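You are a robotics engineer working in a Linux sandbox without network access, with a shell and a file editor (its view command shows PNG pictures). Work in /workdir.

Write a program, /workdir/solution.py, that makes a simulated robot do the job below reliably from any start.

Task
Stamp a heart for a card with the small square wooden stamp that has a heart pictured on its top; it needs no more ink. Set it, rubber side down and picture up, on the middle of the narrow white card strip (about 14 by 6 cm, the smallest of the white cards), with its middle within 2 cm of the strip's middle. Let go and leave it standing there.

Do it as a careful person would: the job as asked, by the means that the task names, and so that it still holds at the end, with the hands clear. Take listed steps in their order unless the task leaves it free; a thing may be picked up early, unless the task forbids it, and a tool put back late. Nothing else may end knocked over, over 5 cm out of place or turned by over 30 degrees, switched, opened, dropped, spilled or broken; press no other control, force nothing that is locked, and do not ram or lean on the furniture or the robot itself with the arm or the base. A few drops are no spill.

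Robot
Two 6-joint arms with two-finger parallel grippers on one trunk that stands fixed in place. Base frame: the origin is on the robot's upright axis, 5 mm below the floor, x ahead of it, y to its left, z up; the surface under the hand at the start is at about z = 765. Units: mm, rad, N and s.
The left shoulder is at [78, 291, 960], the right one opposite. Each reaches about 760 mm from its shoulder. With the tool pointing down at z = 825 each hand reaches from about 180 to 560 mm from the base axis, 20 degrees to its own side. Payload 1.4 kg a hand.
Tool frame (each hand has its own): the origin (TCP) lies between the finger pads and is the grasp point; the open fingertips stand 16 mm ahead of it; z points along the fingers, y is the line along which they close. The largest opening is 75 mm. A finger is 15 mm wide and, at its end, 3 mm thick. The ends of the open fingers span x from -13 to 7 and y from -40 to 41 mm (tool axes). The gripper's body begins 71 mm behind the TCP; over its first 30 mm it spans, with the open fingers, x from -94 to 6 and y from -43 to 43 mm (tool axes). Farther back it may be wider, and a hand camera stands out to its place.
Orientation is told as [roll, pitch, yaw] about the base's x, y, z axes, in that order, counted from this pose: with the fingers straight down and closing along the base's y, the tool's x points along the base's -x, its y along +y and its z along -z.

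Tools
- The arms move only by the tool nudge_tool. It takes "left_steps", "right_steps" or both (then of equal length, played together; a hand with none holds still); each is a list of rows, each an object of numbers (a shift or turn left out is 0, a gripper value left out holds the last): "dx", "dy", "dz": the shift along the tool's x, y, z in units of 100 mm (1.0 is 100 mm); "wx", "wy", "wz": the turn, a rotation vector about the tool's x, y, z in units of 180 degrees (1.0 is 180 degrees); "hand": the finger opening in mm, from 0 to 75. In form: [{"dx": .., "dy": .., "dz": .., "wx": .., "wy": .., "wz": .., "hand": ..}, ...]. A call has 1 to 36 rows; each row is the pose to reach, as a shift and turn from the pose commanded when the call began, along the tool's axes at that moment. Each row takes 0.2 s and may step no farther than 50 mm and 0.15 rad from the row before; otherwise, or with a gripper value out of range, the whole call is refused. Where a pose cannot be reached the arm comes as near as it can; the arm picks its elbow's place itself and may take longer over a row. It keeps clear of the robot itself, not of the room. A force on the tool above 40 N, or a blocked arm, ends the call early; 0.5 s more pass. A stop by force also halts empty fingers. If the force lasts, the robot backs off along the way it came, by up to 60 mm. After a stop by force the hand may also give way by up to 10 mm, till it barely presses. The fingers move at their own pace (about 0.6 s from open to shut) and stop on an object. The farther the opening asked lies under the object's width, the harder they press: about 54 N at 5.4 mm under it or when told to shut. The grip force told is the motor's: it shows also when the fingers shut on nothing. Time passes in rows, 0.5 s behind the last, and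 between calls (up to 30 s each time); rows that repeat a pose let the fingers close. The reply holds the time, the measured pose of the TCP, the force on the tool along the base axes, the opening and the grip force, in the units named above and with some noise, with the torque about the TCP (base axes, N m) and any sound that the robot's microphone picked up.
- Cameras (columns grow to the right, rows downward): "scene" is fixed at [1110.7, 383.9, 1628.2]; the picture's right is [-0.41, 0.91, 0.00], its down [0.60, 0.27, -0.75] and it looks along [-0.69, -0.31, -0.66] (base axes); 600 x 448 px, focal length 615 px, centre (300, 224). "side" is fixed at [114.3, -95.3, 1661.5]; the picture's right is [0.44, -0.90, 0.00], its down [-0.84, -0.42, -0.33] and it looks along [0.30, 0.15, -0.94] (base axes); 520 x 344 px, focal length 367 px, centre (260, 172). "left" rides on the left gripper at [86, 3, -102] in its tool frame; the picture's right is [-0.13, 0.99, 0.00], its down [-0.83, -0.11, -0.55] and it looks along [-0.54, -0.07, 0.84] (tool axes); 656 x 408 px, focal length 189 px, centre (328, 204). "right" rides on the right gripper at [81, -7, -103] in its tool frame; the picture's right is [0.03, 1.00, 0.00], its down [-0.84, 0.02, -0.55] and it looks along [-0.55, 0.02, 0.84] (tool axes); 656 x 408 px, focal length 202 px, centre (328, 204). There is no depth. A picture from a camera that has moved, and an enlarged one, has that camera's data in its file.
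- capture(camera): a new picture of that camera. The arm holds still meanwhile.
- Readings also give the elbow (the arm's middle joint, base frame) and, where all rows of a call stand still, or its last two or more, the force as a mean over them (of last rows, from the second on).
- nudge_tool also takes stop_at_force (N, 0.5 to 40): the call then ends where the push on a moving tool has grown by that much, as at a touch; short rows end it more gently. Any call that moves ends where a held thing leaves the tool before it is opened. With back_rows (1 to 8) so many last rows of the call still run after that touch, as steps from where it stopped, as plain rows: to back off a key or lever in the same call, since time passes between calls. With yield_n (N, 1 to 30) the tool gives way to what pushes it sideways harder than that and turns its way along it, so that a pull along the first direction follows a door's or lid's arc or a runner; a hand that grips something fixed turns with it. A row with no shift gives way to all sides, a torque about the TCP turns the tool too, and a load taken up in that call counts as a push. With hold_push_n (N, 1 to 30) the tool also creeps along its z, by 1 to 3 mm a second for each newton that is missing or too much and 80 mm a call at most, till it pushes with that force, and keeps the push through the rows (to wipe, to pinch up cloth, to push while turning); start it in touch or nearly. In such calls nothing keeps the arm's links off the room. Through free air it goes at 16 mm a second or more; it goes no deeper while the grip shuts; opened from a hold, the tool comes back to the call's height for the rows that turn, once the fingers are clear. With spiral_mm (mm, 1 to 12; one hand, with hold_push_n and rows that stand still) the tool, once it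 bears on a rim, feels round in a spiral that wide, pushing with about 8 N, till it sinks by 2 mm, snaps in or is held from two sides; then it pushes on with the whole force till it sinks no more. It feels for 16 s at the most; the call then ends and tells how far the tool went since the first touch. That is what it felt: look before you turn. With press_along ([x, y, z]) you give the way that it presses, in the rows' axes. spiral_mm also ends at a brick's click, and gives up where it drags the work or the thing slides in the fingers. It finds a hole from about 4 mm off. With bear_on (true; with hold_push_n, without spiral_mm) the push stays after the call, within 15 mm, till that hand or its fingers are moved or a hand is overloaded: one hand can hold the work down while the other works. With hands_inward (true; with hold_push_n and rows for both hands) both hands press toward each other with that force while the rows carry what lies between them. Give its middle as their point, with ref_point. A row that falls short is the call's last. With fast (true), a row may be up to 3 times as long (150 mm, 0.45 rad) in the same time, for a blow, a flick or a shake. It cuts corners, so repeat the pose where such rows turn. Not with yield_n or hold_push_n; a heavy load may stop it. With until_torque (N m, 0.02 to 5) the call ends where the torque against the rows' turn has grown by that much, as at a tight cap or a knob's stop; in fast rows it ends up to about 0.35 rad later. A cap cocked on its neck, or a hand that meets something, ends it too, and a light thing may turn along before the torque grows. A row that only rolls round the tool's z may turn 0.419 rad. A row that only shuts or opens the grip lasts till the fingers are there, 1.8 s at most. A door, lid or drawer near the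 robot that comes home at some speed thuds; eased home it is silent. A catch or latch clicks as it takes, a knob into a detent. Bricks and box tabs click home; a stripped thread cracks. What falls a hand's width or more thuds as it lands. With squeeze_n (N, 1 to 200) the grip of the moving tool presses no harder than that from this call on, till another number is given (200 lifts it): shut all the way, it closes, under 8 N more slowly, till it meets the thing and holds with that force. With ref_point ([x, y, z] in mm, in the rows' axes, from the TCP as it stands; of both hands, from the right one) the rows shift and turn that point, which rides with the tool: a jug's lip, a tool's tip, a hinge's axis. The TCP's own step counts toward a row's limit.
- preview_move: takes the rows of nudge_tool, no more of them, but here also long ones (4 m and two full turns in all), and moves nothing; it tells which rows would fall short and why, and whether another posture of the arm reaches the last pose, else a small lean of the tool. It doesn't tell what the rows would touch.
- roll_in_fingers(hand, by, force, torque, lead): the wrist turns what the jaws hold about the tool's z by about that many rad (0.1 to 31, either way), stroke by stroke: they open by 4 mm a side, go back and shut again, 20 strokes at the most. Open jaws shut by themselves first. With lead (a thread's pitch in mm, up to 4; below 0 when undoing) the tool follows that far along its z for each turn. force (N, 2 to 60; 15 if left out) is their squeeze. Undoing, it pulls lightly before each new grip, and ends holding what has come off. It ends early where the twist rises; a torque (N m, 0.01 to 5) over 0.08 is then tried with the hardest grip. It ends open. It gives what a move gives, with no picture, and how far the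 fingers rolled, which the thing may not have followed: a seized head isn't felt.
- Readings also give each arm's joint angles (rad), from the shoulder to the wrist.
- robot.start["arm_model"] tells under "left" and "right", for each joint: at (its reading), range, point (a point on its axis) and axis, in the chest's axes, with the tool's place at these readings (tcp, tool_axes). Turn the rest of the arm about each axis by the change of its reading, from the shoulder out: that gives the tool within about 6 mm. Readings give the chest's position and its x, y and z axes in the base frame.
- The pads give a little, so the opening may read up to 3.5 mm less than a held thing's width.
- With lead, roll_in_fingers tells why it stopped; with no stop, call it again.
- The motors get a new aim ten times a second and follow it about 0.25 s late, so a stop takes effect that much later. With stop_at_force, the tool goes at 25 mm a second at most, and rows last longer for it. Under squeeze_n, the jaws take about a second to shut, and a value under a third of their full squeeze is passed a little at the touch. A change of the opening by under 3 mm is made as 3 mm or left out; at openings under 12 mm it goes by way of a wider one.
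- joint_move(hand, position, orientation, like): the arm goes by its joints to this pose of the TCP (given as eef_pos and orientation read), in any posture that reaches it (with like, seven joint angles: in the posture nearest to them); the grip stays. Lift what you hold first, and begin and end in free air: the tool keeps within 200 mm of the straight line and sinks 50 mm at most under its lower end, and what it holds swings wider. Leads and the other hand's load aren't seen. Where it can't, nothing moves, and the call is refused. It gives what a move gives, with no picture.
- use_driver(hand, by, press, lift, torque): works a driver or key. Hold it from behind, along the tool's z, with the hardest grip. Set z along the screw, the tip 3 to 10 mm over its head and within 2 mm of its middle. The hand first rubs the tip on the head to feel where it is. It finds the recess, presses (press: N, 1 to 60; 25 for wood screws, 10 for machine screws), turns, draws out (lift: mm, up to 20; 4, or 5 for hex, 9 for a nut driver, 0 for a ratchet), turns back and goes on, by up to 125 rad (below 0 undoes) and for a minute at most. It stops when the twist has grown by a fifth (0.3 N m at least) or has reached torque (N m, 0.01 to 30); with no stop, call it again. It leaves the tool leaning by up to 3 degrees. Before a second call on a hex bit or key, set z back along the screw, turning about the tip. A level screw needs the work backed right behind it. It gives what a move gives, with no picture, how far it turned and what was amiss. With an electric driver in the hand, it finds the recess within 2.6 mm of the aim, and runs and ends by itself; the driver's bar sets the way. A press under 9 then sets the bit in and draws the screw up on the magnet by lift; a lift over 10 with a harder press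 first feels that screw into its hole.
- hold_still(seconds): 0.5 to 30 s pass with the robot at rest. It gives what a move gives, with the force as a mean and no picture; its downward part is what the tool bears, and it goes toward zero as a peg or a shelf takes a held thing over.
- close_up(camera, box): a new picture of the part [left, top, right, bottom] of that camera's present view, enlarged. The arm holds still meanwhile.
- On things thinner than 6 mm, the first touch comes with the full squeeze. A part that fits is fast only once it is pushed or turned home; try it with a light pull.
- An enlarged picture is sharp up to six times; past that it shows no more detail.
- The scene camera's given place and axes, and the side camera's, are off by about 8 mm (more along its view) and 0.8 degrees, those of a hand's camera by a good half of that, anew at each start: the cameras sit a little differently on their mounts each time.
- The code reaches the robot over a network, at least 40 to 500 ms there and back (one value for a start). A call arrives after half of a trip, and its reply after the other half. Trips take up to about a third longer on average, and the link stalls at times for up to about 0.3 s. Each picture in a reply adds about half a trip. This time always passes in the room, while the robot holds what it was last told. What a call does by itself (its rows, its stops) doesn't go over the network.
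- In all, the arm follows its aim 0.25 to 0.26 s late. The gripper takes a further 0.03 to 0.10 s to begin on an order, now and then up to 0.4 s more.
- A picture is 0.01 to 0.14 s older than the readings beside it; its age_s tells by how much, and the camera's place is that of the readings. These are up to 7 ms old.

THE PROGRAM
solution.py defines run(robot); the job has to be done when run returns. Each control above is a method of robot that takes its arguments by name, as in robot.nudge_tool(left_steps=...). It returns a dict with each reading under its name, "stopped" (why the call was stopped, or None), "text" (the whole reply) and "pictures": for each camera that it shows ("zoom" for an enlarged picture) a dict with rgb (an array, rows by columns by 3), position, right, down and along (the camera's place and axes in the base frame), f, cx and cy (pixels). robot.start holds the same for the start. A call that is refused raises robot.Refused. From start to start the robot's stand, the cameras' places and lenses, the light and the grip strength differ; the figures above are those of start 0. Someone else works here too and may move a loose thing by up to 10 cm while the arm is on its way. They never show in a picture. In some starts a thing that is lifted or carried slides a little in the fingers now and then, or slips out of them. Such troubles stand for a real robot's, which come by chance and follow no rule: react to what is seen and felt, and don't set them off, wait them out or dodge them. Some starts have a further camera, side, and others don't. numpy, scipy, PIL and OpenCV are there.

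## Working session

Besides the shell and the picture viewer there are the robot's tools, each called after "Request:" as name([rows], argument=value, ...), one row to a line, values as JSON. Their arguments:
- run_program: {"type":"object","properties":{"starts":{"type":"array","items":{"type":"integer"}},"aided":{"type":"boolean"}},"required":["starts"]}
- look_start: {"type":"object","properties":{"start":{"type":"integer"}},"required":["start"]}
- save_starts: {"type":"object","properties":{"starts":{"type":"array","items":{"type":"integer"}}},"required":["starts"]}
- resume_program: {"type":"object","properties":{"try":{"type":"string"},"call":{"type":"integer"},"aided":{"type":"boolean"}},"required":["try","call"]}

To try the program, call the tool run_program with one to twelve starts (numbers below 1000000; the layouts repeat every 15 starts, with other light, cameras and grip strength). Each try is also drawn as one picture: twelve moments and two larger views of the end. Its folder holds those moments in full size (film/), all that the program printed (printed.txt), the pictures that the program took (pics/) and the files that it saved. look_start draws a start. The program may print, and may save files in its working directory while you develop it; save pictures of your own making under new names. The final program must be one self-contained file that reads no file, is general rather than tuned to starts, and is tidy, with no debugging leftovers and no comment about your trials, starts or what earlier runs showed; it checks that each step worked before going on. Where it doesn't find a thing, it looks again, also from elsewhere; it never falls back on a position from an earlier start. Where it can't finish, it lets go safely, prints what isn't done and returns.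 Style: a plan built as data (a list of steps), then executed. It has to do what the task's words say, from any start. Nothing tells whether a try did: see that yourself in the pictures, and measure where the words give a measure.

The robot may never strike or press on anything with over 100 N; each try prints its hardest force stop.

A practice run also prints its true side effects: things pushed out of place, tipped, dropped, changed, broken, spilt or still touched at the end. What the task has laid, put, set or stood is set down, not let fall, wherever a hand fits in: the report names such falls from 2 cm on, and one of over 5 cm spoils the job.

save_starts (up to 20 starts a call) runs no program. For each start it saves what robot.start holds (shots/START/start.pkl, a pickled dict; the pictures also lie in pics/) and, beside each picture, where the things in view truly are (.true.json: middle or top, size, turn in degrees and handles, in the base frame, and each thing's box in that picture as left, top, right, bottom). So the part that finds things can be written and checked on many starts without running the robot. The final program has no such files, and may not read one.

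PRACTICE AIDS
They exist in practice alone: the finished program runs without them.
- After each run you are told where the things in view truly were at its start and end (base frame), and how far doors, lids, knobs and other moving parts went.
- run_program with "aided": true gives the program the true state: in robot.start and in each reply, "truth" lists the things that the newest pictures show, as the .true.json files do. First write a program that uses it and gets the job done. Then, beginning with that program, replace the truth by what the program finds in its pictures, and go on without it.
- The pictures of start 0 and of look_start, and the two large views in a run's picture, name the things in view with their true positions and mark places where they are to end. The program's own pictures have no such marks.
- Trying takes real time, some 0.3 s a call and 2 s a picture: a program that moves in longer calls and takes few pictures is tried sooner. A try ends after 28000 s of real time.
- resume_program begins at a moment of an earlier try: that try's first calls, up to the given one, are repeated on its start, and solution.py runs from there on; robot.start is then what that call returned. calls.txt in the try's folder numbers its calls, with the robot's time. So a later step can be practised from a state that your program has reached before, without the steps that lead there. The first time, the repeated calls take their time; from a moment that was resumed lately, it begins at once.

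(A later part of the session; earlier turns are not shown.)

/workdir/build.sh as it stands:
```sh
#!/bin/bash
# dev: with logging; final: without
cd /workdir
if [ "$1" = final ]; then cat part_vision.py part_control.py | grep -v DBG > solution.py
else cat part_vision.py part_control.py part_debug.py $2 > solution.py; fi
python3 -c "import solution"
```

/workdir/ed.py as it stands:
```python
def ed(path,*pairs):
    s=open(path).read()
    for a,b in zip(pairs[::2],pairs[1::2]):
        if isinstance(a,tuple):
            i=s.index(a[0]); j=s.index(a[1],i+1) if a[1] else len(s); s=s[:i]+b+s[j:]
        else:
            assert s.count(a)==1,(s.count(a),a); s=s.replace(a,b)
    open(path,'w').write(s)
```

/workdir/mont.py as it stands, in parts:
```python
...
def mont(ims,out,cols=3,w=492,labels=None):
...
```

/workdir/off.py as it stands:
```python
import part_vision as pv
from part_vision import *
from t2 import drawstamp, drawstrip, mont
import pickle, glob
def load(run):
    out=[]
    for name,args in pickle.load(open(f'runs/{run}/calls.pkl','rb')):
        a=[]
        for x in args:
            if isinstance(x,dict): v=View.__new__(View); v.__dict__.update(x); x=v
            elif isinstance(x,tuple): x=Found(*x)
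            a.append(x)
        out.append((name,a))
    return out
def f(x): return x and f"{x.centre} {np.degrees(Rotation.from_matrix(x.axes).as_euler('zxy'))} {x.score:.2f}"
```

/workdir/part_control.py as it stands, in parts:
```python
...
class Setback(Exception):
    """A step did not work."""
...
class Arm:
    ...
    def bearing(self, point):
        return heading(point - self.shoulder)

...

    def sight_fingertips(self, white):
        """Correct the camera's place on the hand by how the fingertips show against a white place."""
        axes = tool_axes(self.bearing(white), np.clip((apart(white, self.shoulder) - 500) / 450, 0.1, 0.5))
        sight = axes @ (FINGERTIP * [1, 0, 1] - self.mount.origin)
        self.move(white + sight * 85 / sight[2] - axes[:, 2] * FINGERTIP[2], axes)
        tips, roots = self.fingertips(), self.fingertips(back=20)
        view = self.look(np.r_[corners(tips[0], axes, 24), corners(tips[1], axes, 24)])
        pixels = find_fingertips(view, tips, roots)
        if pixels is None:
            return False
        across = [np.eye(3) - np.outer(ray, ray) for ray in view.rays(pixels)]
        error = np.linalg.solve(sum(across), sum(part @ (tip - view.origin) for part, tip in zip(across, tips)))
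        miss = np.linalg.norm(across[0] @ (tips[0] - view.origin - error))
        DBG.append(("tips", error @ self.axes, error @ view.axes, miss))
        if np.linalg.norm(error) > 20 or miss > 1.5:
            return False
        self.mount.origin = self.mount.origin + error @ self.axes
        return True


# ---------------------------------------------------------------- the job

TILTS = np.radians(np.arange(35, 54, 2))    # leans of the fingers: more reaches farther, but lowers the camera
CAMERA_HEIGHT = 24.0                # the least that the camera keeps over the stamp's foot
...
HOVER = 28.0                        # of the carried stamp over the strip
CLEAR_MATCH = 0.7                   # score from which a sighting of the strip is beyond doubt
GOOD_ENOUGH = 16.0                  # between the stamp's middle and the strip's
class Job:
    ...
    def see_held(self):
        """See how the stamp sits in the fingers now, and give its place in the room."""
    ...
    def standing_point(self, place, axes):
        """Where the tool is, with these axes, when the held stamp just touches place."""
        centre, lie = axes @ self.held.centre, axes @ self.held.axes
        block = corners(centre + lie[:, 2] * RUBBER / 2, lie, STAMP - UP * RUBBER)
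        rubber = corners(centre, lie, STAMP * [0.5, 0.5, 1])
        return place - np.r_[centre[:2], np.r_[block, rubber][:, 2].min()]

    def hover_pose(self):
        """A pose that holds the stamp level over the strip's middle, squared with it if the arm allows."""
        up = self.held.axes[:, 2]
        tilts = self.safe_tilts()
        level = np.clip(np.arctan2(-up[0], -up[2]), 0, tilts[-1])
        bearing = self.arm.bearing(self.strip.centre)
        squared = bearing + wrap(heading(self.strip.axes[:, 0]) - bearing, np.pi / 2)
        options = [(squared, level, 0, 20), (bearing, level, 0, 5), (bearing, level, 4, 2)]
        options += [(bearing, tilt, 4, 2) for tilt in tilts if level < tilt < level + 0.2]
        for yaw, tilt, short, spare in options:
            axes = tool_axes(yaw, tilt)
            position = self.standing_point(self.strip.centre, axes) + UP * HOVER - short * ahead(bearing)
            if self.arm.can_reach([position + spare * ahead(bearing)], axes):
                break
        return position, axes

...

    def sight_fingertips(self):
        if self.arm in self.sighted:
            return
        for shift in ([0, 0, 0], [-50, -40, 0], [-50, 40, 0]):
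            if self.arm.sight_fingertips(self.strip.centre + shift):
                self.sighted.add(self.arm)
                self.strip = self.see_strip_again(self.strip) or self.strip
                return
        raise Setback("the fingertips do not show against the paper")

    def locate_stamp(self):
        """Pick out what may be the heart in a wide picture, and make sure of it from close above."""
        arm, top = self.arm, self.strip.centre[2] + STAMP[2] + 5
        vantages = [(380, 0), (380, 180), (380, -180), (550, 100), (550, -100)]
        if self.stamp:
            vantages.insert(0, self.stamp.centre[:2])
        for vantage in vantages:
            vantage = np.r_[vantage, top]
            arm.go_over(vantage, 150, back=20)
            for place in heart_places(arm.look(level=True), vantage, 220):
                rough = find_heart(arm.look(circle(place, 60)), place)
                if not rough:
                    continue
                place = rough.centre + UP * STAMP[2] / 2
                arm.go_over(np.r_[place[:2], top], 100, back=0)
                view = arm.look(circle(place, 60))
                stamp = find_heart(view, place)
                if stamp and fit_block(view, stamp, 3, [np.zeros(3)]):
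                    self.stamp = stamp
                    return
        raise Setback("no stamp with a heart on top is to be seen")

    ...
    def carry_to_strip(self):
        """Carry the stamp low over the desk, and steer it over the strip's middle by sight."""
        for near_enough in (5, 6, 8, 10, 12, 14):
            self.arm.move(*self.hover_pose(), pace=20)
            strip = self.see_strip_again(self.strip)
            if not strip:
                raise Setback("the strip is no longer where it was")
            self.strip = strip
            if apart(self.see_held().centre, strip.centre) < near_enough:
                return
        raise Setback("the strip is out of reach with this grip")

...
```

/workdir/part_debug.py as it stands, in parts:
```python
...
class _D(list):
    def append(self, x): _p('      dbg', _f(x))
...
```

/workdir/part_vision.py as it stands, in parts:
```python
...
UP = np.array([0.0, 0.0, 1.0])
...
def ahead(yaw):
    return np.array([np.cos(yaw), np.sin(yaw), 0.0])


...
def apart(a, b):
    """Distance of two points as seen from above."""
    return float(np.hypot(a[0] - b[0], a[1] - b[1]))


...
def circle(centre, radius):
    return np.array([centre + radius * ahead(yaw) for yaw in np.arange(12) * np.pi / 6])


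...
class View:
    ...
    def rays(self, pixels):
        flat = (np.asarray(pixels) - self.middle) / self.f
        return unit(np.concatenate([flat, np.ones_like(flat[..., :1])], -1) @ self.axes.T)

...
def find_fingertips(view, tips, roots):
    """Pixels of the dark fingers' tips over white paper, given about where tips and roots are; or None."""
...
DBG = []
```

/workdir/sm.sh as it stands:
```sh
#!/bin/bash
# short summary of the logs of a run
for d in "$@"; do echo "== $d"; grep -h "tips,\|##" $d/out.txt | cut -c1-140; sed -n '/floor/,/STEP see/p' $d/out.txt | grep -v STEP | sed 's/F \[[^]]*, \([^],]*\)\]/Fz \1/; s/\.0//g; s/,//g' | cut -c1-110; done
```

Request:
run_program(starts=[6,8,11,12,13,14], aided=true)

```text
start 6: the program ran to its end; ended at 51 s after 49 calls; force stops 0; side effects: none; picture: runs/006_start6/film.png
truly, at the start (base frame, mm): wooden heart stamp middle [285.0, 14.0, 797.0], turned -86.0 degrees; white card strip middle [550.0, 146.0, 773.0], its own corners [[519.0, 214.0, 773.0], [524.0, 75.0, 773.0], [581.0, 77.0, 773.0], [576.0, 217.0, 774.0]], 100% lying open; black ink pad middle [285.0, 14.0, 777.0], turned -86.0 degrees; grid paper middle [533.0, 147.0, 771.0], its own corners [[381.0, 354.0, 771.0], [407.0, -77.0, 771.0], [686.0, -60.0, 771.0], [660.0, 371.0, 771.0]], 100% lying open; long acrylic block middle [481.0, -264.0, 780.0], turned -72.0 degrees; folded white card base middle [550.0, 172.0, 772.0], its own corners [[495.0, 239.0, 773.0], [503.0, 100.0, 773.0], [503.0, 100.0, 771.0], [495.0, 239.0, 771.0]], 52% lying open; poppy field cling stamp middle [481.0, -265.0, 770.0], turned 108.0 degrees; poppy stamp case lid middle [584.0, 353.0, 785.0], turned to -0.0 degrees (shut 0.0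, open 184.0); poppy stamp case middle [583.0, 356.0, 778.0], turned -76.0 degrees; black cutting mat middle [596.0, 146.0, 769.0], turned -87.0 degrees; plywood gift tag middle [578.0, 521.0, 770.0], turned 4.0 degrees; black ink pad lid middle [662.0, -218.0, 774.0], turned -83.0 degrees; stamp scrub pad middle [472.0, -446.0, 775.0], turned -80.0 degrees
truly, at the end (base frame, mm): wooden heart stamp middle [555.0, 145.0, 784.0], turned 6.0 degrees; white card strip middle [550.0, 146.0, 773.0], its own corners [[516.0, 213.0, 774.0], [528.0, 74.0, 773.0], [585.0, 78.0, 773.0], [573.0, 218.0, 774.0]], 100% lying open; grid paper middle [534.0, 147.0, 771.0], its own corners [[381.0, 354.0, 771.0], [408.0, -77.0, 771.0], [686.0, -60.0, 771.0], [660.0, 371.0, 771.0]], 100% lying open; folded white card base middle [551.0, 172.0, 772.0], its own corners [[495.0, 239.0, 773.0], [503.0, 100.0, 773.0], [503.0, 100.0, 771.0], [495.0, 239.0, 771.0]], 52% lying open; black cutting mat middle [596.0, 146.0, 769.0], turned -87.0 degrees; dragonfly cling stamp middle [534.0, 298.0, 775.0], turned -76.0 degrees; poppy stamp case lid middle [584.0, 353.0, 785.0], turned to -0.0 degrees (shut 0.0, open 184.0); poppy stamp case middle [583.0, 356.0, 778.0], turned -76.0 degrees; stamp cleaner spray trigger middle [441.0, -577.0, 948.0], turned to -0.0 degrees (shut 0.0, open 20.0); black ink pad middle [285.0, 14.0, 777.0], turned -86.0 degrees; stamp scrub pad middle [472.0, -446.0, 775.0], turned -80.0 degrees; long acrylic block middle [481.0, -264.0, 780.0], turned -72.0 degrees; poppy field cling stamp middle [481.0, -265.0, 770.0], turned 108.0 degrees; stamp cleaner spray middle [468.0, -591.0, 880.0], turned -26.0 degrees; plywood gift tag middle [578.0, 521.0, 770.0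], turned 4.0 degrees; wooden star stamp middle [887.0, 199.0, 779.0], turned -165.0 degrees
truly, parts that move: poppy stamp case lid turns from 0 (shut) to 184 (open) degrees: -0 at the start, -0 to -0 on the way, -0 at the end; stamp cleaner spray trigger turns from 0 (shut) to 20 (open) degrees: -0 at the start, -0 to -0 on the way, -0 at the end
The stamp stands 9.6 mm from the middle of the strip.

start 8: the program ran to its end; ended at 63 s after 54 calls; force stops 0; side effects: none; picture: runs/006_start8/film.png
truly, at the start (base frame, mm): wooden heart stamp middle [290.0, 51.0, 790.0], turned -86.0 degrees; white card strip middle [552.0, 187.0, 766.0], its own corners [[520.0, 255.0, 767.0], [527.0, 115.0, 766.0], [585.0, 119.0, 767.0], [577.0, 258.0, 767.0]], 100% lying open; black ink pad middle [290.0, 51.0, 770.0], turned -86.0 degrees; long acrylic block middle [473.0, -208.0, 773.0], turned -27.0 degrees; grid paper middle [536.0, 188.0, 764.0], its own corners [[380.0, 393.0, 764.0], [413.0, -38.0, 764.0], [691.0, -17.0, 764.0], [659.0, 414.0, 764.0]], 100% lying open; poppy field cling stamp middle [473.0, -209.0, 763.0], turned 153.0 degrees; folded white card base middle [552.0, 214.0, 765.0], its own corners [[496.0, 279.0, 766.0], [506.0, 140.0, 766.0], [506.0, 140.0, 765.0], [496.0, 279.0, 765.0]], 52% lying open; poppy stamp case lid middle [583.0, 394.0, 778.0], turned to -0.0 degrees (shut 0.0, open 184.0); black cutting mat middle [598.0, 188.0, 763.0], turned -86.0 degrees; poppy stamp case middle [582.0, 397.0, 771.0], turned -75.0 degrees; black ink pad lid middle [656.0, -173.0, 767.0], turned -102.0 degrees
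truly, at the end (base frame, mm): wooden heart stamp middle [562.0, 189.0, 777.0], turned 4.0 degrees; white card strip middle [553.0, 186.0, 766.0], its own corners [[520.0, 254.0, 767.0], [529.0, 115.0, 767.0], [586.0, 119.0, 766.0], [577.0, 258.0, 767.0]], 100% lying open; grid paper middle [536.0, 188.0, 764.0], its own corners [[380.0, 392.0, 764.0], [413.0, -38.0, 764.0], [692.0, -17.0, 764.0], [659.0, 414.0, 764.0]], 100% lying open; folded white card base middle [552.0, 213.0, 765.0], its own corners [[496.0, 279.0, 766.0], [506.0, 140.0, 766.0], [506.0, 140.0, 765.0], [496.0, 279.0, 765.0]], 52% lying open; black cutting mat middle [598.0, 188.0, 763.0], turned -86.0 degrees; dragonfly cling stamp middle [534.0, 339.0, 768.0], turned -75.0 degrees; black ink pad middle [289.0, 50.0, 770.0], turned -85.0 degrees; stamp cleaner spray trigger middle [454.0, -538.0, 941.0], turned to -0.0 degrees (shut 0.0, open 20.0); poppy stamp case lid middle [583.0, 394.0, 778.0], turned to -0.0 degrees (shut 0.0, open 184.0); poppy stamp case middle [582.0, 397.0, 771.0], turned -75.0 degrees; stamp scrub pad middle [484.0, -411.0, 769.0], turned -112.0 degrees; stamp cleaner spray middle [482.0, -551.0, 873.0], turned -26.0 degrees; long acrylic block middle [473.0, -208.0, 773.0], turned -27.0 degrees; poppy field cling stamp middle [473.0, -209.0, 763.0], turned 153.0 degrees; sponge middle [623.0, -299.0, 777.0]; plywood gift tag middle [605.0, 567.0, 763.0], turned 7.0 degrees
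truly, parts that move: poppy stamp case lid turns from 0 (shut) to 184 (open) degrees: -0 at the start, -0 to -0 on the way, -0 at the end; stamp cleaner spray trigger turns from 0 (shut) to 20 (open) degrees: -0 at the start, -0 to -0 on the way, -0 at the end; plate of the stamping platform turns from 0 (shut) to 108 (open) degrees: -0.2 at the start, -0.2 to -0.2 on the way, -0.2 at the end
The stamp stands 10.5 mm from the middle of the strip.

start 11: the program ran to its end; ended at 51 s after 53 calls; force stops 0; side effects: none; picture: runs/006_start11/film.png
truly, at the start (base frame, mm): wooden heart stamp middle [328.0, -60.0, 792.0], turned -96.0 degrees; white card strip middle [610.0, 29.0, 767.0], its own corners [[590.0, 102.0, 768.0], [573.0, -37.0, 768.0], [630.0, -44.0, 768.0], [647.0, 95.0, 768.0]], 100% lying open; black ink pad middle [328.0, -60.0, 771.0], turned -96.0 degrees; long acrylic block middle [468.0, -373.0, 774.0], turned -121.0 degrees; poppy field cling stamp middle [467.0, -373.0, 764.0], turned 59.0 degrees; grid paper middle [594.0, 33.0, 766.0], its own corners [[476.0, 261.0, 766.0], [433.0, -168.0, 766.0], [711.0, -196.0, 766.0], [754.0, 234.0, 766.0]], 100% lying open; folded white card base middle [614.0, 55.0, 766.0], its own corners [[570.0, 130.0, 767.0], [556.0, -9.0, 767.0], [556.0, -9.0, 766.0], [570.0, 130.0, 766.0]], 52% lying open; black cutting mat middle [655.0, 22.0, 764.0], turned -96.0 degrees; poppy stamp case lid middle [676.0, 228.0, 779.0], turned to -0.0 degrees (shut 0.0, open 184.0)
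truly, at the end (base frame, mm): wooden heart stamp middle [614.0, 29.0, 779.0], turned -25.0 degrees; white card strip middle [612.0, 28.0, 767.0], its own corners [[589.0, 100.0, 768.0], [577.0, -39.0, 768.0], [634.0, -44.0, 768.0], [646.0, 95.0, 768.0]], 100% lying open; grid paper middle [595.0, 32.0, 766.0], its own corners [[476.0, 260.0, 766.0], [436.0, -170.0, 766.0], [715.0, -196.0, 766.0], [754.0, 234.0, 766.0]], 100% lying open; folded white card base middle [616.0, 55.0, 766.0], its own corners [[571.0, 129.0, 767.0], [558.0, -10.0, 767.0], [558.0, -10.0, 766.0], [571.0, 129.0, 766.0]], 52% lying open; black cutting mat middle [655.0, 22.0, 764.0], turned -96.0 degrees; dragonfly cling stamp middle [619.0, 181.0, 769.0], turned -84.0 degrees; poppy stamp case lid middle [676.0, 228.0, 779.0], turned to -0.0 degrees (shut 0.0, open 184.0); poppy stamp case middle [676.0, 231.0, 772.0], turned -84.0 degrees; black ink pad middle [327.0, -59.0, 771.0], turned -96.0 degrees; long acrylic block middle [468.0, -373.0, 774.0], turned -121.0 degrees; poppy field cling stamp middle [467.0, -373.0, 764.0], turned 59.0 degrees; stamp cleaner spray trigger middle [387.0, -668.0, 943.0], turned to -0.0 degrees (shut 0.0, open 20.0); stamp scrub pad middle [442.0, -554.0, 770.0], turned -96.0 degrees; plywood gift tag middle [712.0, 389.0, 764.0], turned -5.0 degrees; stamp cleaner spray middle [412.0, -686.0, 875.0], turned -36.0 degrees; wooden star stamp middle [955.0, 39.0, 774.0], turned -121.0 degrees
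truly, parts that move: poppy stamp case lid turns from 0 (shut) to 184 (open) degrees: -0 at the start, -0 to -0 on the way, -0 at the end; plate of the stamping platform turns from 0 (shut) to 108 (open) degrees: -0.2 at the start, -0.2 to -0.2 on the way, -0.2 at the end; stamp cleaner spray trigger turns from 0 (shut) to 20 (open) degrees: -0 at the start, -0 to -0 on the way, -0 at the end
The stamp stands 3.3 mm from the middle of the strip.

start 12: the program ran to its end; ended at 53 s after 50 calls; force stops 0; side effects: none; picture: runs/006_start12/film.png
truly, at the start (base frame, mm): wooden heart stamp middle [315.0, -68.0, 790.0], turned -93.0 degrees; white card strip middle [593.0, 32.0, 765.0], its own corners [[570.0, 104.0, 766.0], [559.0, -35.0, 765.0], [616.0, -40.0, 766.0], [627.0, 100.0, 766.0]], 100% lying open; black ink pad middle [315.0, -68.0, 769.0], turned -93.0 degrees; long acrylic block middle [458.0, -356.0, 772.0], turned -143.0 degrees; poppy field cling stamp middle [457.0, -356.0, 762.0], turned 37.0 degrees; grid paper middle [577.0, 35.0, 763.0], its own corners [[449.0, 259.0, 763.0], [425.0, -172.0, 763.0], [704.0, -188.0, 763.0], [728.0, 243.0, 763.0]], 100% lying open; folded white card base middle [597.0, 59.0, 764.0], its own corners [[549.0, 132.0, 765.0], [541.0, -8.0, 765.0], [541.0, -8.0, 764.0], [549.0, 132.0, 764.0]], 52% lying open; black cutting mat middle [639.0, 28.0, 762.0], turned -93.0 degrees
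truly, at the end (base frame, mm): wooden heart stamp middle [594.0, 33.0, 777.0], turned -5.0 degrees; white card strip middle [593.0, 33.0, 765.0], its own corners [[569.0, 104.0, 766.0], [560.0, -35.0, 766.0], [617.0, -39.0, 766.0], [626.0, 101.0, 766.0]], 100% lying open; grid paper middle [577.0, 36.0, 763.0], its own corners [[449.0, 259.0, 763.0], [425.0, -172.0, 763.0], [704.0, -188.0, 763.0], [728.0, 243.0, 763.0]], 100% lying open; folded white card base middle [596.0, 59.0, 764.0], its own corners [[549.0, 132.0, 765.0], [541.0, -8.0, 765.0], [541.0, -8.0, 764.0], [549.0, 132.0, 764.0]], 52% lying open; black cutting mat middle [639.0, 28.0, 762.0], turned -93.0 degrees; dragonfly cling stamp middle [595.0, 186.0, 767.0], turned -82.0 degrees; poppy stamp case lid middle [651.0, 234.0, 777.0], turned to -0.0 degrees (shut 0.0, open 184.0); poppy stamp case middle [650.0, 237.0, 770.0], turned -82.0 degrees; black ink pad middle [314.0, -68.0, 769.0], turned -93.0 degrees; long acrylic block middle [458.0, -356.0, 772.0], turned -143.0 degrees; poppy field cling stamp middle [457.0, -356.0, 762.0], turned 37.0 degrees; stamp cleaner spray trigger middle [401.0, -674.0, 941.0], turned to -0.0 degrees (shut 0.0, open 20.0); stamp scrub pad middle [465.0, -563.0, 768.0], turned -94.0 degrees; plywood gift tag middle [696.0, 402.0, 762.0], turned 0.0 degrees; stamp cleaner spray middle [427.0, -690.0, 873.0], turned -33.0 degrees; wooden star stamp middle [938.0, 51.0, 772.0], turned -130.0 degrees
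truly, parts that move: plate of the stamping platform turns from 0 (shut) to 108 (open) degrees: -0.2 at the start, -0.2 to -0.2 on the way, -0.2 at the end; poppy stamp case lid turns from 0 (shut) to 184 (open) degrees: -0 at the start, -0 to -0 on the way, -0 at the end; stamp cleaner spray trigger turns from 0 (shut) to 20 (open) degrees: -0 at the start, -0 to -0 on the way, -0 at the end
The stamp stands 5.9 mm from the middle of the strip.

start 13: the program ran to its end; ended at 50 s after 55 calls; force stops 0; side effects: none; picture: runs/006_start13/film.png
truly, at the start (base frame, mm): wooden heart stamp middle [355.0, -6.0, 798.0], turned -95.0 degrees; white card strip middle [636.0, 86.0, 774.0], its own corners [[615.0, 158.0, 775.0], [601.0, 19.0, 774.0], [657.0, 13.0, 775.0], [672.0, 152.0, 775.0]], 100% lying open; black ink pad middle [355.0, -6.0, 778.0], turned -95.0 degrees; long acrylic block middle [496.0, -304.0, 781.0], turned -89.0 degrees; poppy field cling stamp middle [496.0, -304.0, 771.0], turned 91.0 degrees; grid paper middle [620.0, 90.0, 772.0], its own corners [[500.0, 317.0, 772.0], [463.0, -113.0, 772.0], [741.0, -138.0, 772.0], [778.0, 293.0, 772.0]], 100% lying open; folded white card base middle [641.0, 112.0, 773.0], its own corners [[596.0, 186.0, 774.0], [583.0, 47.0, 774.0], [583.0, 47.0, 773.0], [596.0, 186.0, 773.0]], 52% lying open; black cutting mat middle [682.0, 80.0, 771.0], turned -95.0 degrees
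truly, at the end (base frame, mm): wooden heart stamp middle [643.0, 83.0, 785.0], turned -98.0 degrees; white card strip middle [637.0, 86.0, 774.0], its own corners [[616.0, 158.0, 775.0], [602.0, 19.0, 775.0], [658.0, 13.0, 774.0], [672.0, 152.0, 775.0]], 100% lying open; grid paper middle [621.0, 89.0, 772.0], its own corners [[500.0, 316.0, 772.0], [463.0, -114.0, 772.0], [742.0, -137.0, 772.0], [778.0, 293.0, 772.0]], 100% lying open; folded white card base middle [641.0, 112.0, 773.0], its own corners [[596.0, 186.0, 774.0], [584.0, 47.0, 774.0], [584.0, 47.0, 773.0], [596.0, 186.0, 773.0]], 52% lying open; black cutting mat middle [682.0, 80.0, 771.0], turned -95.0 degrees; dragonfly cling stamp middle [643.0, 239.0, 776.0], turned -84.0 degrees; wheat ear cling stamp middle [636.0, 301.0, 776.0], turned 6.0 degrees; poppy stamp case lid middle [700.0, 286.0, 786.0], turned to -0.0 degrees (shut 0.0, open 184.0); poppy stamp case middle [700.0, 289.0, 779.0], turned -84.0 degrees; black ink pad middle [355.0, -6.0, 778.0], turned -95.0 degrees; stamp cleaner spray trigger middle [423.0, -614.0, 949.0], turned to -0.0 degrees (shut 0.0, open 20.0); long acrylic block middle [496.0, -304.0, 781.0], turned -89.0 degrees; poppy field cling stamp middle [496.0, -304.0, 771.0], turned 91.0 degrees; stamp scrub pad middle [481.0, -487.0, 777.0], turned -75.0 degrees; stamp cleaner spray middle [448.0, -631.0, 881.0], turned -35.0 degrees; plywood gift tag middle [730.0, 454.0, 771.0], turned -1.0 degrees
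truly, parts that move: poppy stamp case lid turns from 0 (shut) to 184 (open) degrees: -0 at the start, -0 to -0 on the way, -0 at the end; stamp cleaner spray trigger turns from 0 (shut) to 20 (open) degrees: -0 at the start, -0 to -0 on the way, -0 at the end
The stamp stands 11.2 mm from the middle of the strip.

start 14: the program ran to its end; ended at 49 s after 59 calls; force stops 0; side effects: none; picture: runs/006_start14/film.png
truly, at the start (base frame, mm): wooden heart stamp middle [353.0, -5.0, 798.0], turned -95.0 degrees; white card strip middle [634.0, 84.0, 774.0], its own corners [[614.0, 157.0, 774.0], [598.0, 18.0, 774.0], [655.0, 12.0, 774.0], [671.0, 150.0, 775.0]], 100% lying open; black ink pad middle [353.0, -5.0, 778.0], turned -95.0 degrees; long acrylic block middle [481.0, -297.0, 781.0], turned -141.0 degrees; poppy field cling stamp middle [481.0, -297.0, 771.0], turned 39.0 degrees; grid paper middle [618.0, 88.0, 772.0], its own corners [[499.0, 316.0, 772.0], [459.0, -114.0, 772.0], [737.0, -140.0, 772.0], [778.0, 290.0, 772.0]], 100% lying open; folded white card base middle [639.0, 111.0, 773.0], its own corners [[594.0, 185.0, 774.0], [581.0, 46.0, 774.0], [581.0, 46.0, 772.0], [594.0, 185.0, 772.0]], 52% lying open; black cutting mat middle [680.0, 78.0, 770.0], turned -95.0 degrees
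truly, at the end (base frame, mm): wooden heart stamp middle [635.0, 82.0, 785.0], turned -108.0 degrees; white card strip middle [634.0, 86.0, 774.0], its own corners [[614.0, 158.0, 775.0], [597.0, 20.0, 774.0], [654.0, 13.0, 774.0], [671.0, 151.0, 775.0]], 100% lying open; grid paper middle [618.0, 88.0, 772.0], its own corners [[499.0, 316.0, 772.0], [459.0, -114.0, 772.0], [737.0, -140.0, 772.0], [778.0, 290.0, 772.0]], 100% lying open; folded white card base middle [639.0, 111.0, 773.0], its own corners [[595.0, 185.0, 774.0], [581.0, 46.0, 774.0], [581.0, 46.0, 772.0], [595.0, 185.0, 772.0]], 52% lying open; black cutting mat middle [680.0, 78.0, 770.0], turned -95.0 degrees; dragonfly cling stamp middle [642.0, 237.0, 776.0], turned -84.0 degrees; wheat ear cling stamp middle [636.0, 300.0, 776.0], turned 6.0 degrees; poppy stamp case lid middle [700.0, 284.0, 786.0], turned to -0.0 degrees (shut 0.0, open 184.0); poppy stamp case middle [699.0, 287.0, 779.0], turned -84.0 degrees; black ink pad middle [352.0, -5.0, 778.0], turned -95.0 degrees; stamp cleaner spray trigger middle [415.0, -614.0, 949.0], turned to -0.0 degrees (shut 0.0, open 20.0); long acrylic block middle [481.0, -297.0, 781.0], turned -141.0 degrees; poppy field cling stamp middle [481.0, -297.0, 771.0], turned 39.0 degrees; stamp scrub pad middle [470.0, -488.0, 776.0], turned -52.0 degrees; stamp cleaner spray middle [440.0, -631.0, 881.0], turned -35.0 degrees; plywood gift tag middle [730.0, 449.0, 771.0], turned 16.0 degrees
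truly, parts that move: poppy stamp case lid turns from 0 (shut) to 184 (open) degrees: -0 at the start, -0 to -0 on the way, -0 at the end; stamp cleaner spray trigger turns from 0 (shut) to 20 (open) degrees: -0 at the start, -0 to -0 on the way, -0 at the end
The stamp stands 8.2 mm from the middle of the strip.
```

```bash
cd /workdir && ./sm.sh runs/006_start{6,8,13}; sed -n '/STEP carry/,/floor/p;/STEP see/,$p' runs/006_start8/out.txt | cut -c1-170
```

```text
== runs/006_start6
      dbg (tips, [-6.3  4.7 -2. ], [5.4 6.  1.2], 0.18)
## The stamp stands 9.6 mm from the middle of the strip.
      dbg (floor [556.2 148.  792. ])
 c40 41.8 l d5 [561 146.7 795] Fz 3.2 32.2   | [554 145 788] 0 777 [550 146 773]
 c41 42.7 l d2.5 [561.3 147.2 792.2] Fz 1 32.2   | [554 145 785] 0 773 [550 146 773]
 c42 43.5 l d2 [562.2 146.6 791.3] Fz 1.5 32.2   | [555 145 784] 0 773 [550 146 773]
 c43 44.3 l d2 [562.7 146.4 791.1] Fz 2.9 32.2   | [556 144 784] 0 773 [551 145 773]
 c44 45.8 l d0 [562.2 146.3 788.2] Fz 0.7 74.8   | [555 145 784] 0 773 [550 146 773]
 c45 47.5 l d86.8 [556.6 149.1 859.5] Fz -2.8 74.8   | [555 145 784] 0 773 [550 146 773]
 c46 48.3 l d15.5 [557.2 149.3 875.4] Fz -2.4 74.8   | [555 145 784] 0 773 [550 146 773]
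== runs/006_start8
      dbg (tips, [  1.7  -3.  -18.3], [ -2.5  10.3 -15.3], 1.27)
## The stamp stands 10.5 mm from the middle of the strip.
      dbg (floor [531.1 178.2 810.4])
 c45 53 l d4 [537.8 179.4 812.1] Fz 1.9 32   | [559 187 782] 4 769 [552 187 766]
 c46 54 l d2 [537.9 178.6 810.3] Fz 1.8 32   | [559 187 780] 4 767 [552 187 766]
 c47 54.9 l d2 [538.6 178.9 808.2] Fz 2.7 32   | [560 187 778] 4 765 [553 187 766]
 c48 55.8 l d2 [540.2 178.4 808.1] Fz 2.4 32   | [562 187 778] 4 765 [553 186 766]
 c49 57.1 l d0 [539.1 178.7 805.8] Fz 1.3 74.8   | [562 189 777] 0 766 [553 186 766]
 c50 58.8 l d69.2 [535.9 178.7 860.2] Fz -2.8 74.8   | [562 189 777] 0 766 [553 186 766]
 c51 59.7 l d14.8 [536.3 178.8 874.3] Fz -4.4 74.8   | [562 189 777] 0 766 [553 186 766]
== runs/006_start13
      dbg (tips, [-4.3  4.8 -2.4], [4.9 4.8 0. ], 0.08)
## The stamp stands 11.2 mm from the middle of the strip.
      dbg (floor [645.2  89.  793.6])
 c45 41.1 l d5 [649.4 87.8 798.7] Fz 2.6 34   | [640 84 792] 3 780 [636 86 774]
 c46 42.1 l d3.5 [650 87.4 796.2] Fz 2 34   | [641 84 789] 3 777 [636 86 774]
 c47 42.9 l d2.3 [650 87.4 793.9] Fz 2 34   | [641 84 787] 3 775 [636 86 774]
 c48 43.6 l d2 [650.7 86.9 792.4] Fz 2 34   | [642 84 786] 3 773 [637 86 774]
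 c49 44.4 l d2 [651.7 87.1 792.8] Fz 1.9 34   | [643 84 786] 3 773 [638 86 774]
 c50 45.4 l d0 [651.2 87.3 791.2] Fz 1.5 75.1   | [643 83 785] 0 774 [637 86 774]
 c51 47 l d83.8 [646.7 89.8 850.4] Fz -2.3 75.1   | [643 83 785] 0 774 [637 86 774]
 c52 47.9 l d24.6 [647.1 89.8 873.7] Fz -2.1 75.1   | [643 83 785] 0 774 [637 86 774]
STEP carry it over the strip
  preview every row is in reach
 c30 38.9 l d286.5 [542.3, 169.6, 840.9] F [-7.0, 1.6, 0.0] 32.0   | [561.0, 173.0, 810.0] 2 798.0 [552.0, 187.0, 766.0]
    21 levelling [-1.5  3.2 -0. ]
      dbg (0.73, 0.82)
    22 find_strip [538.4 178.5 789.4] [90.  0.  0.] 0.91
      dbg 0.97
    23 fit_block [548.3 163.8 832.7] [-0.5  0.6  1.7] 0.97
  preview every row is in reach
 c34 42.1 l d17.6 [528.7, 187.2, 825.3] F [7.2, -2.3, -2.7] 32.0   | [547.0, 195.0, 793.0] 5 780.0 [552.0, 187.0, 766.0]
    24 levelling [-1.6  3.2 -0. ]
      dbg (0.63, 0.74)
    25 find_strip [538.6 174.7 790.5] [90.  0.  0.] 0.78
      dbg 0.96
    26 fit_block [534.7 182.2 816.8] [2.8 4.6 2.1] 0.96
  preview every row is in reach
 c38 45.2 l d15.9 [532.8, 180.1, 841.0] F [2.9, 0.5, -1.4] 32.0   | [553.0, 189.0, 809.0] 4 797.0 [552.0, 187.0, 766.0]
    27 levelling [-1.6  3.  -0. ]
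      dbg (0.74, 0.86)
    28 find_strip [537.8 173.2 790. ] [90.  0.  0.] 0.95
      dbg 0.96
    29 fit_block [539.4 175.1 832.7] [ 2.6  4.3 -0.5] 0.96
STEP set it down
 c41 48.5 l d15.3 [537.9, 178.6, 839.7] F [0.0, 0.6, 2.1] 32.0   | [559.0, 187.0, 809.0] 4 796.0 [552.0, 187.0, 766.0]
 c42 49.8 l d14.6 [537.4, 179.1, 825.9] F [0.5, -0.2, 2.0] 32.0   | [559.0, 187.0, 795.0] 4 782.0 [552.0, 187.0, 766.0]
 c43 51.0 l d7.7 [537.6, 178.8, 816.4] F [0.3, 1.0, 3.2] 32.0   | [559.0, 187.0, 786.0] 4 773.0 [552.0, 187.0, 766.0]
      dbg 0.95
    30 fit_block [544.3 173.7 808.4] [ 2.8  3.8 -2.1] 0.95
      dbg (floor, [531.1 178.2 810.4])
STEP see that it stands on the middle
 c52 61.4 l d98.5 [452.9, 195.2, 922.8] F [5.4, -2.7, -0.4] 74.8   | [562.0, 189.0, 777.0] 0 766.0 [553.0, 186.0, 766.0]
      dbg 0.96
    31 fit_block [552.8 175.3 801.2] [ 1.7  1.3 -0.6] 0.96
    32 levelling [-1.4  3.4 -0. ]
      dbg (0.77, 0.78)
    33 find_strip [542.3 174.5 789. ] [91.  0.  0.] 0.89
## The stamp stands 10.5 mm from the middle of the strip.
```

View /workdir/runs/006_start13/film.png

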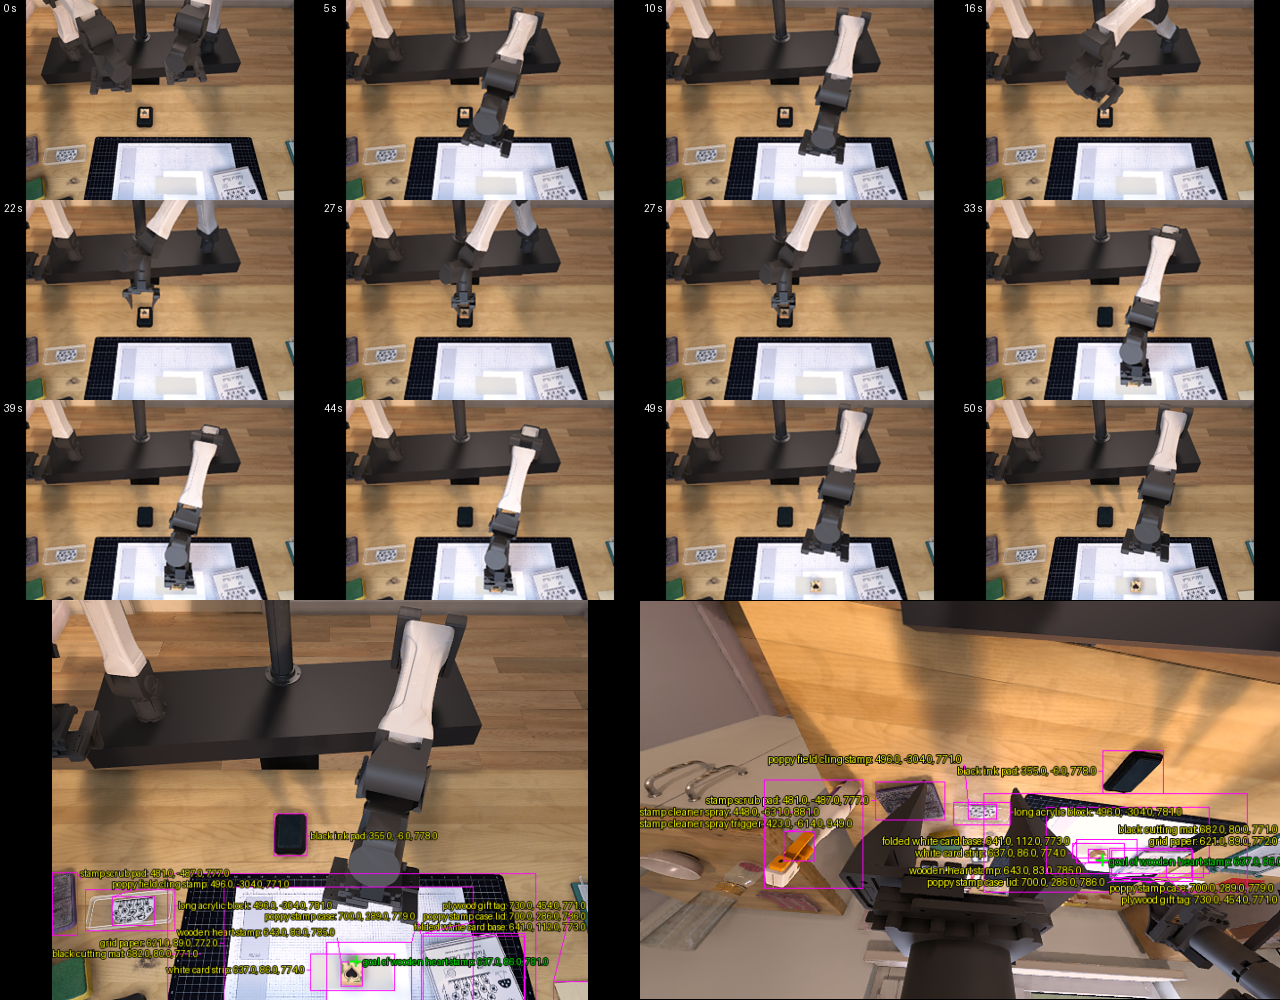

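```bash
cd /workdir && grep -h "tips," runs/00[456]*/out.txt; cat > t5.py <<'E'
import sys; sys.path.insert(0,'/workdir')
from off import *
ims=[];lab=[]
for r in sys.argv[1:]:
  for k,(n,a) in enumerate(load(r)):
    if n=='find_fingertips':
        im=a[0].rgb.copy(); P=find_fingertips(*a)
        for p in ([] if P is None else P): cv2.circle(im,tuple(np.int32(p)),4,(255,0,0),-1)
        ims.append(im); lab.append(r+':'+str(k))
mont(ims,'m.png',4,400,lab)
E
python3 t5.py 006_start{8,11,12,13,14} 005_start{8,10,0}
```

```text
      dbg (tips, [-5.4  3.3  3.5], [4.  2.2 5.6], 0.06)
      dbg (tips, [-6.3  4.7 -1.9], [5.4 6.  1.3], 0.20)
      dbg (tips, [ 1.6  0.2 -1.8], [ 0.3 -0.1 -2.4], 0.02)
      dbg (tips, [-5.9  3.5  4.3], [4.3 2.2 6.6], 0.07)
      dbg (tips, [  1.8  -7.4 -13.9], [ -7.8   6.6 -12.1], 0.66)
      dbg (tips, [-8.6  0.8  0.8], [2.2 6.1 5.9], 0.46)
      dbg (tips, [-80.7   8.4 110. ], [  3.9  -0.2 136.7], 36.44)
      dbg (tips, [-6.2  4.7 -2.1], [5.3 6.  1.1], 0.20)
      dbg (tips, [-9.3  3.   3.7], [4.2 4.6 8.4], 0.19)
      dbg (tips, [-8.6  0.8  0.7], [2.2 6.1 5.8], 0.43)
      dbg (tips, [ 1.7 -0.5 -6.5], [-0.3  3.2 -6. ], 0.34)
      dbg (tips, [-4.3  4.8 -2.4], [4.9 4.8 0. ], 0.08)
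      dbg (tips, [-5.4 -1.9  0.3], [-1.2  4.2  3.7], 0.26)
      dbg (tips, [-6.3  4.7 -2. ], [5.4 6.  1.2], 0.18)
      dbg (tips, [  1.7  -3.  -18.3], [ -2.5  10.3 -15.3], 1.27)
```

View /workdir/m.png

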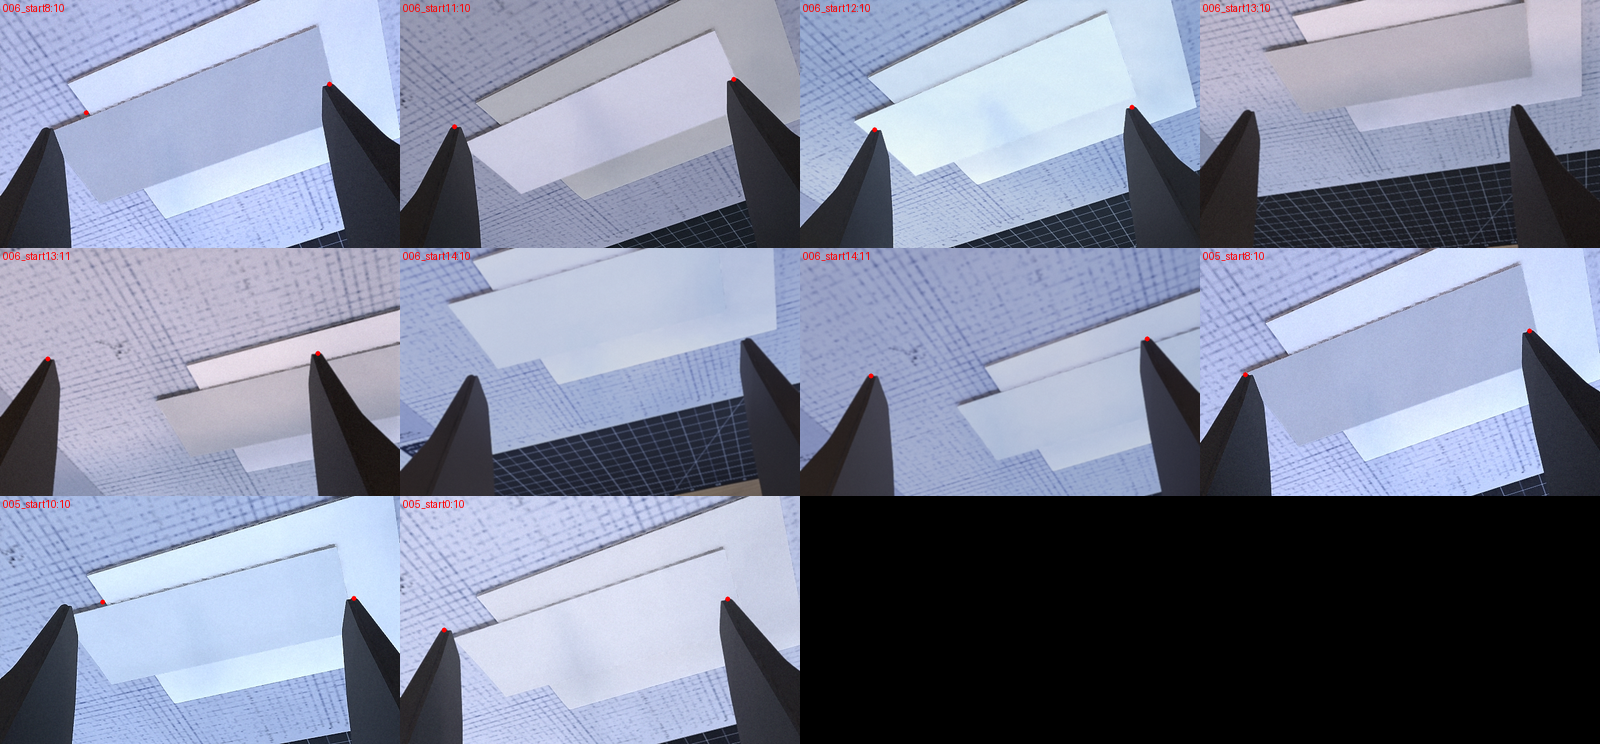

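```bash
cd /workdir && cat > /tmp/e.py <<'E'
import sys; sys.path.insert(0,'/workdir')
from ed import ed
ed('part_control.py',
'''    def sight_fingertips(self, white):
        """Correct the camera's place on the hand by how the fingertips show against a white place."""''',
'''    def mount_error(self, white):
        """How far off the camera's given place on the hand is, by the fingertips seen against a white place."""''',
("        if pixels is None:\n            return False","\n\n# ---------------------------------------------------------------- the job"),
'''        if pixels is None:
            return None
        across = [np.eye(3) - np.outer(ray, ray) for ray in view.rays(pixels)]
        error = np.linalg.solve(sum(across), sum(part @ (tip - view.origin) for part, tip in zip(across, tips)))
        DBG.append(("tips", error @ self.axes))
        return error @ self.axes if np.linalg.norm(error) < 22 else None
''',
("    def sight_fingertips(self):","    def locate_stamp"),
'''    def sight_fingertips(self):
        """Correct the camera's place on the hand, once two sightings against different backgrounds agree."""
        arm, errors = self.arm, []
        if arm in self.sighted:
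            return
        for shift in product((-70, -20, 30), (30, -30, -90), (0,)):
            error = arm.mount_error(self.strip.centre + shift)
            if error is None:
                continue
            if any(np.linalg.norm(error - earlier) < 2 for earlier in errors):
                arm.mount.origin = arm.mount.origin + error
                self.strip = self.strip._replace(centre=self.strip.centre + arm.axes @ error)
                self.sighted.add(arm)
                return
            errors.append(error)
        raise Setback("the fingertips do not show against the paper")

''',
"[(squared, level, 0, 20), (bearing, level, 0, 5), (bearing, level, 4, 2)]","[(squared, level, 0, 20), (bearing, level, 0, 5), (bearing, level, 3, 2)]",
"[(bearing, tilt, 4, 2) for","[(bearing, tilt, 3, 2) for",
"self.standing_point(self.strip.centre, axes) + UP * HOVER","self.standing_point(self.aim(), axes) + UP * HOVER",
"    def hover_pose(self):",'''    def aim(self):
        return self.strip.centre - SINK_DRIFT * ahead(self.arm.bearing(self.strip.centre))

    def hover_pose(self):''',
"CLEAR_MATCH = 0.7 ","SINK_DRIFT = 4.0                    # the soft joints carry the tool outward by this as it sinks\nCLEAR_MATCH = 0.7 ",
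"(5, 6, 8, 10, 12, 14)","(6, 7, 8, 9, 10, 12)",
"apart(self.see_held().centre, strip.centre) < near_enough","apart(self.see_held().centre, self.aim()) < near_enough",
)
E
python3 /tmp/e.py; ./build.sh dev
```

```text
(no output)
```

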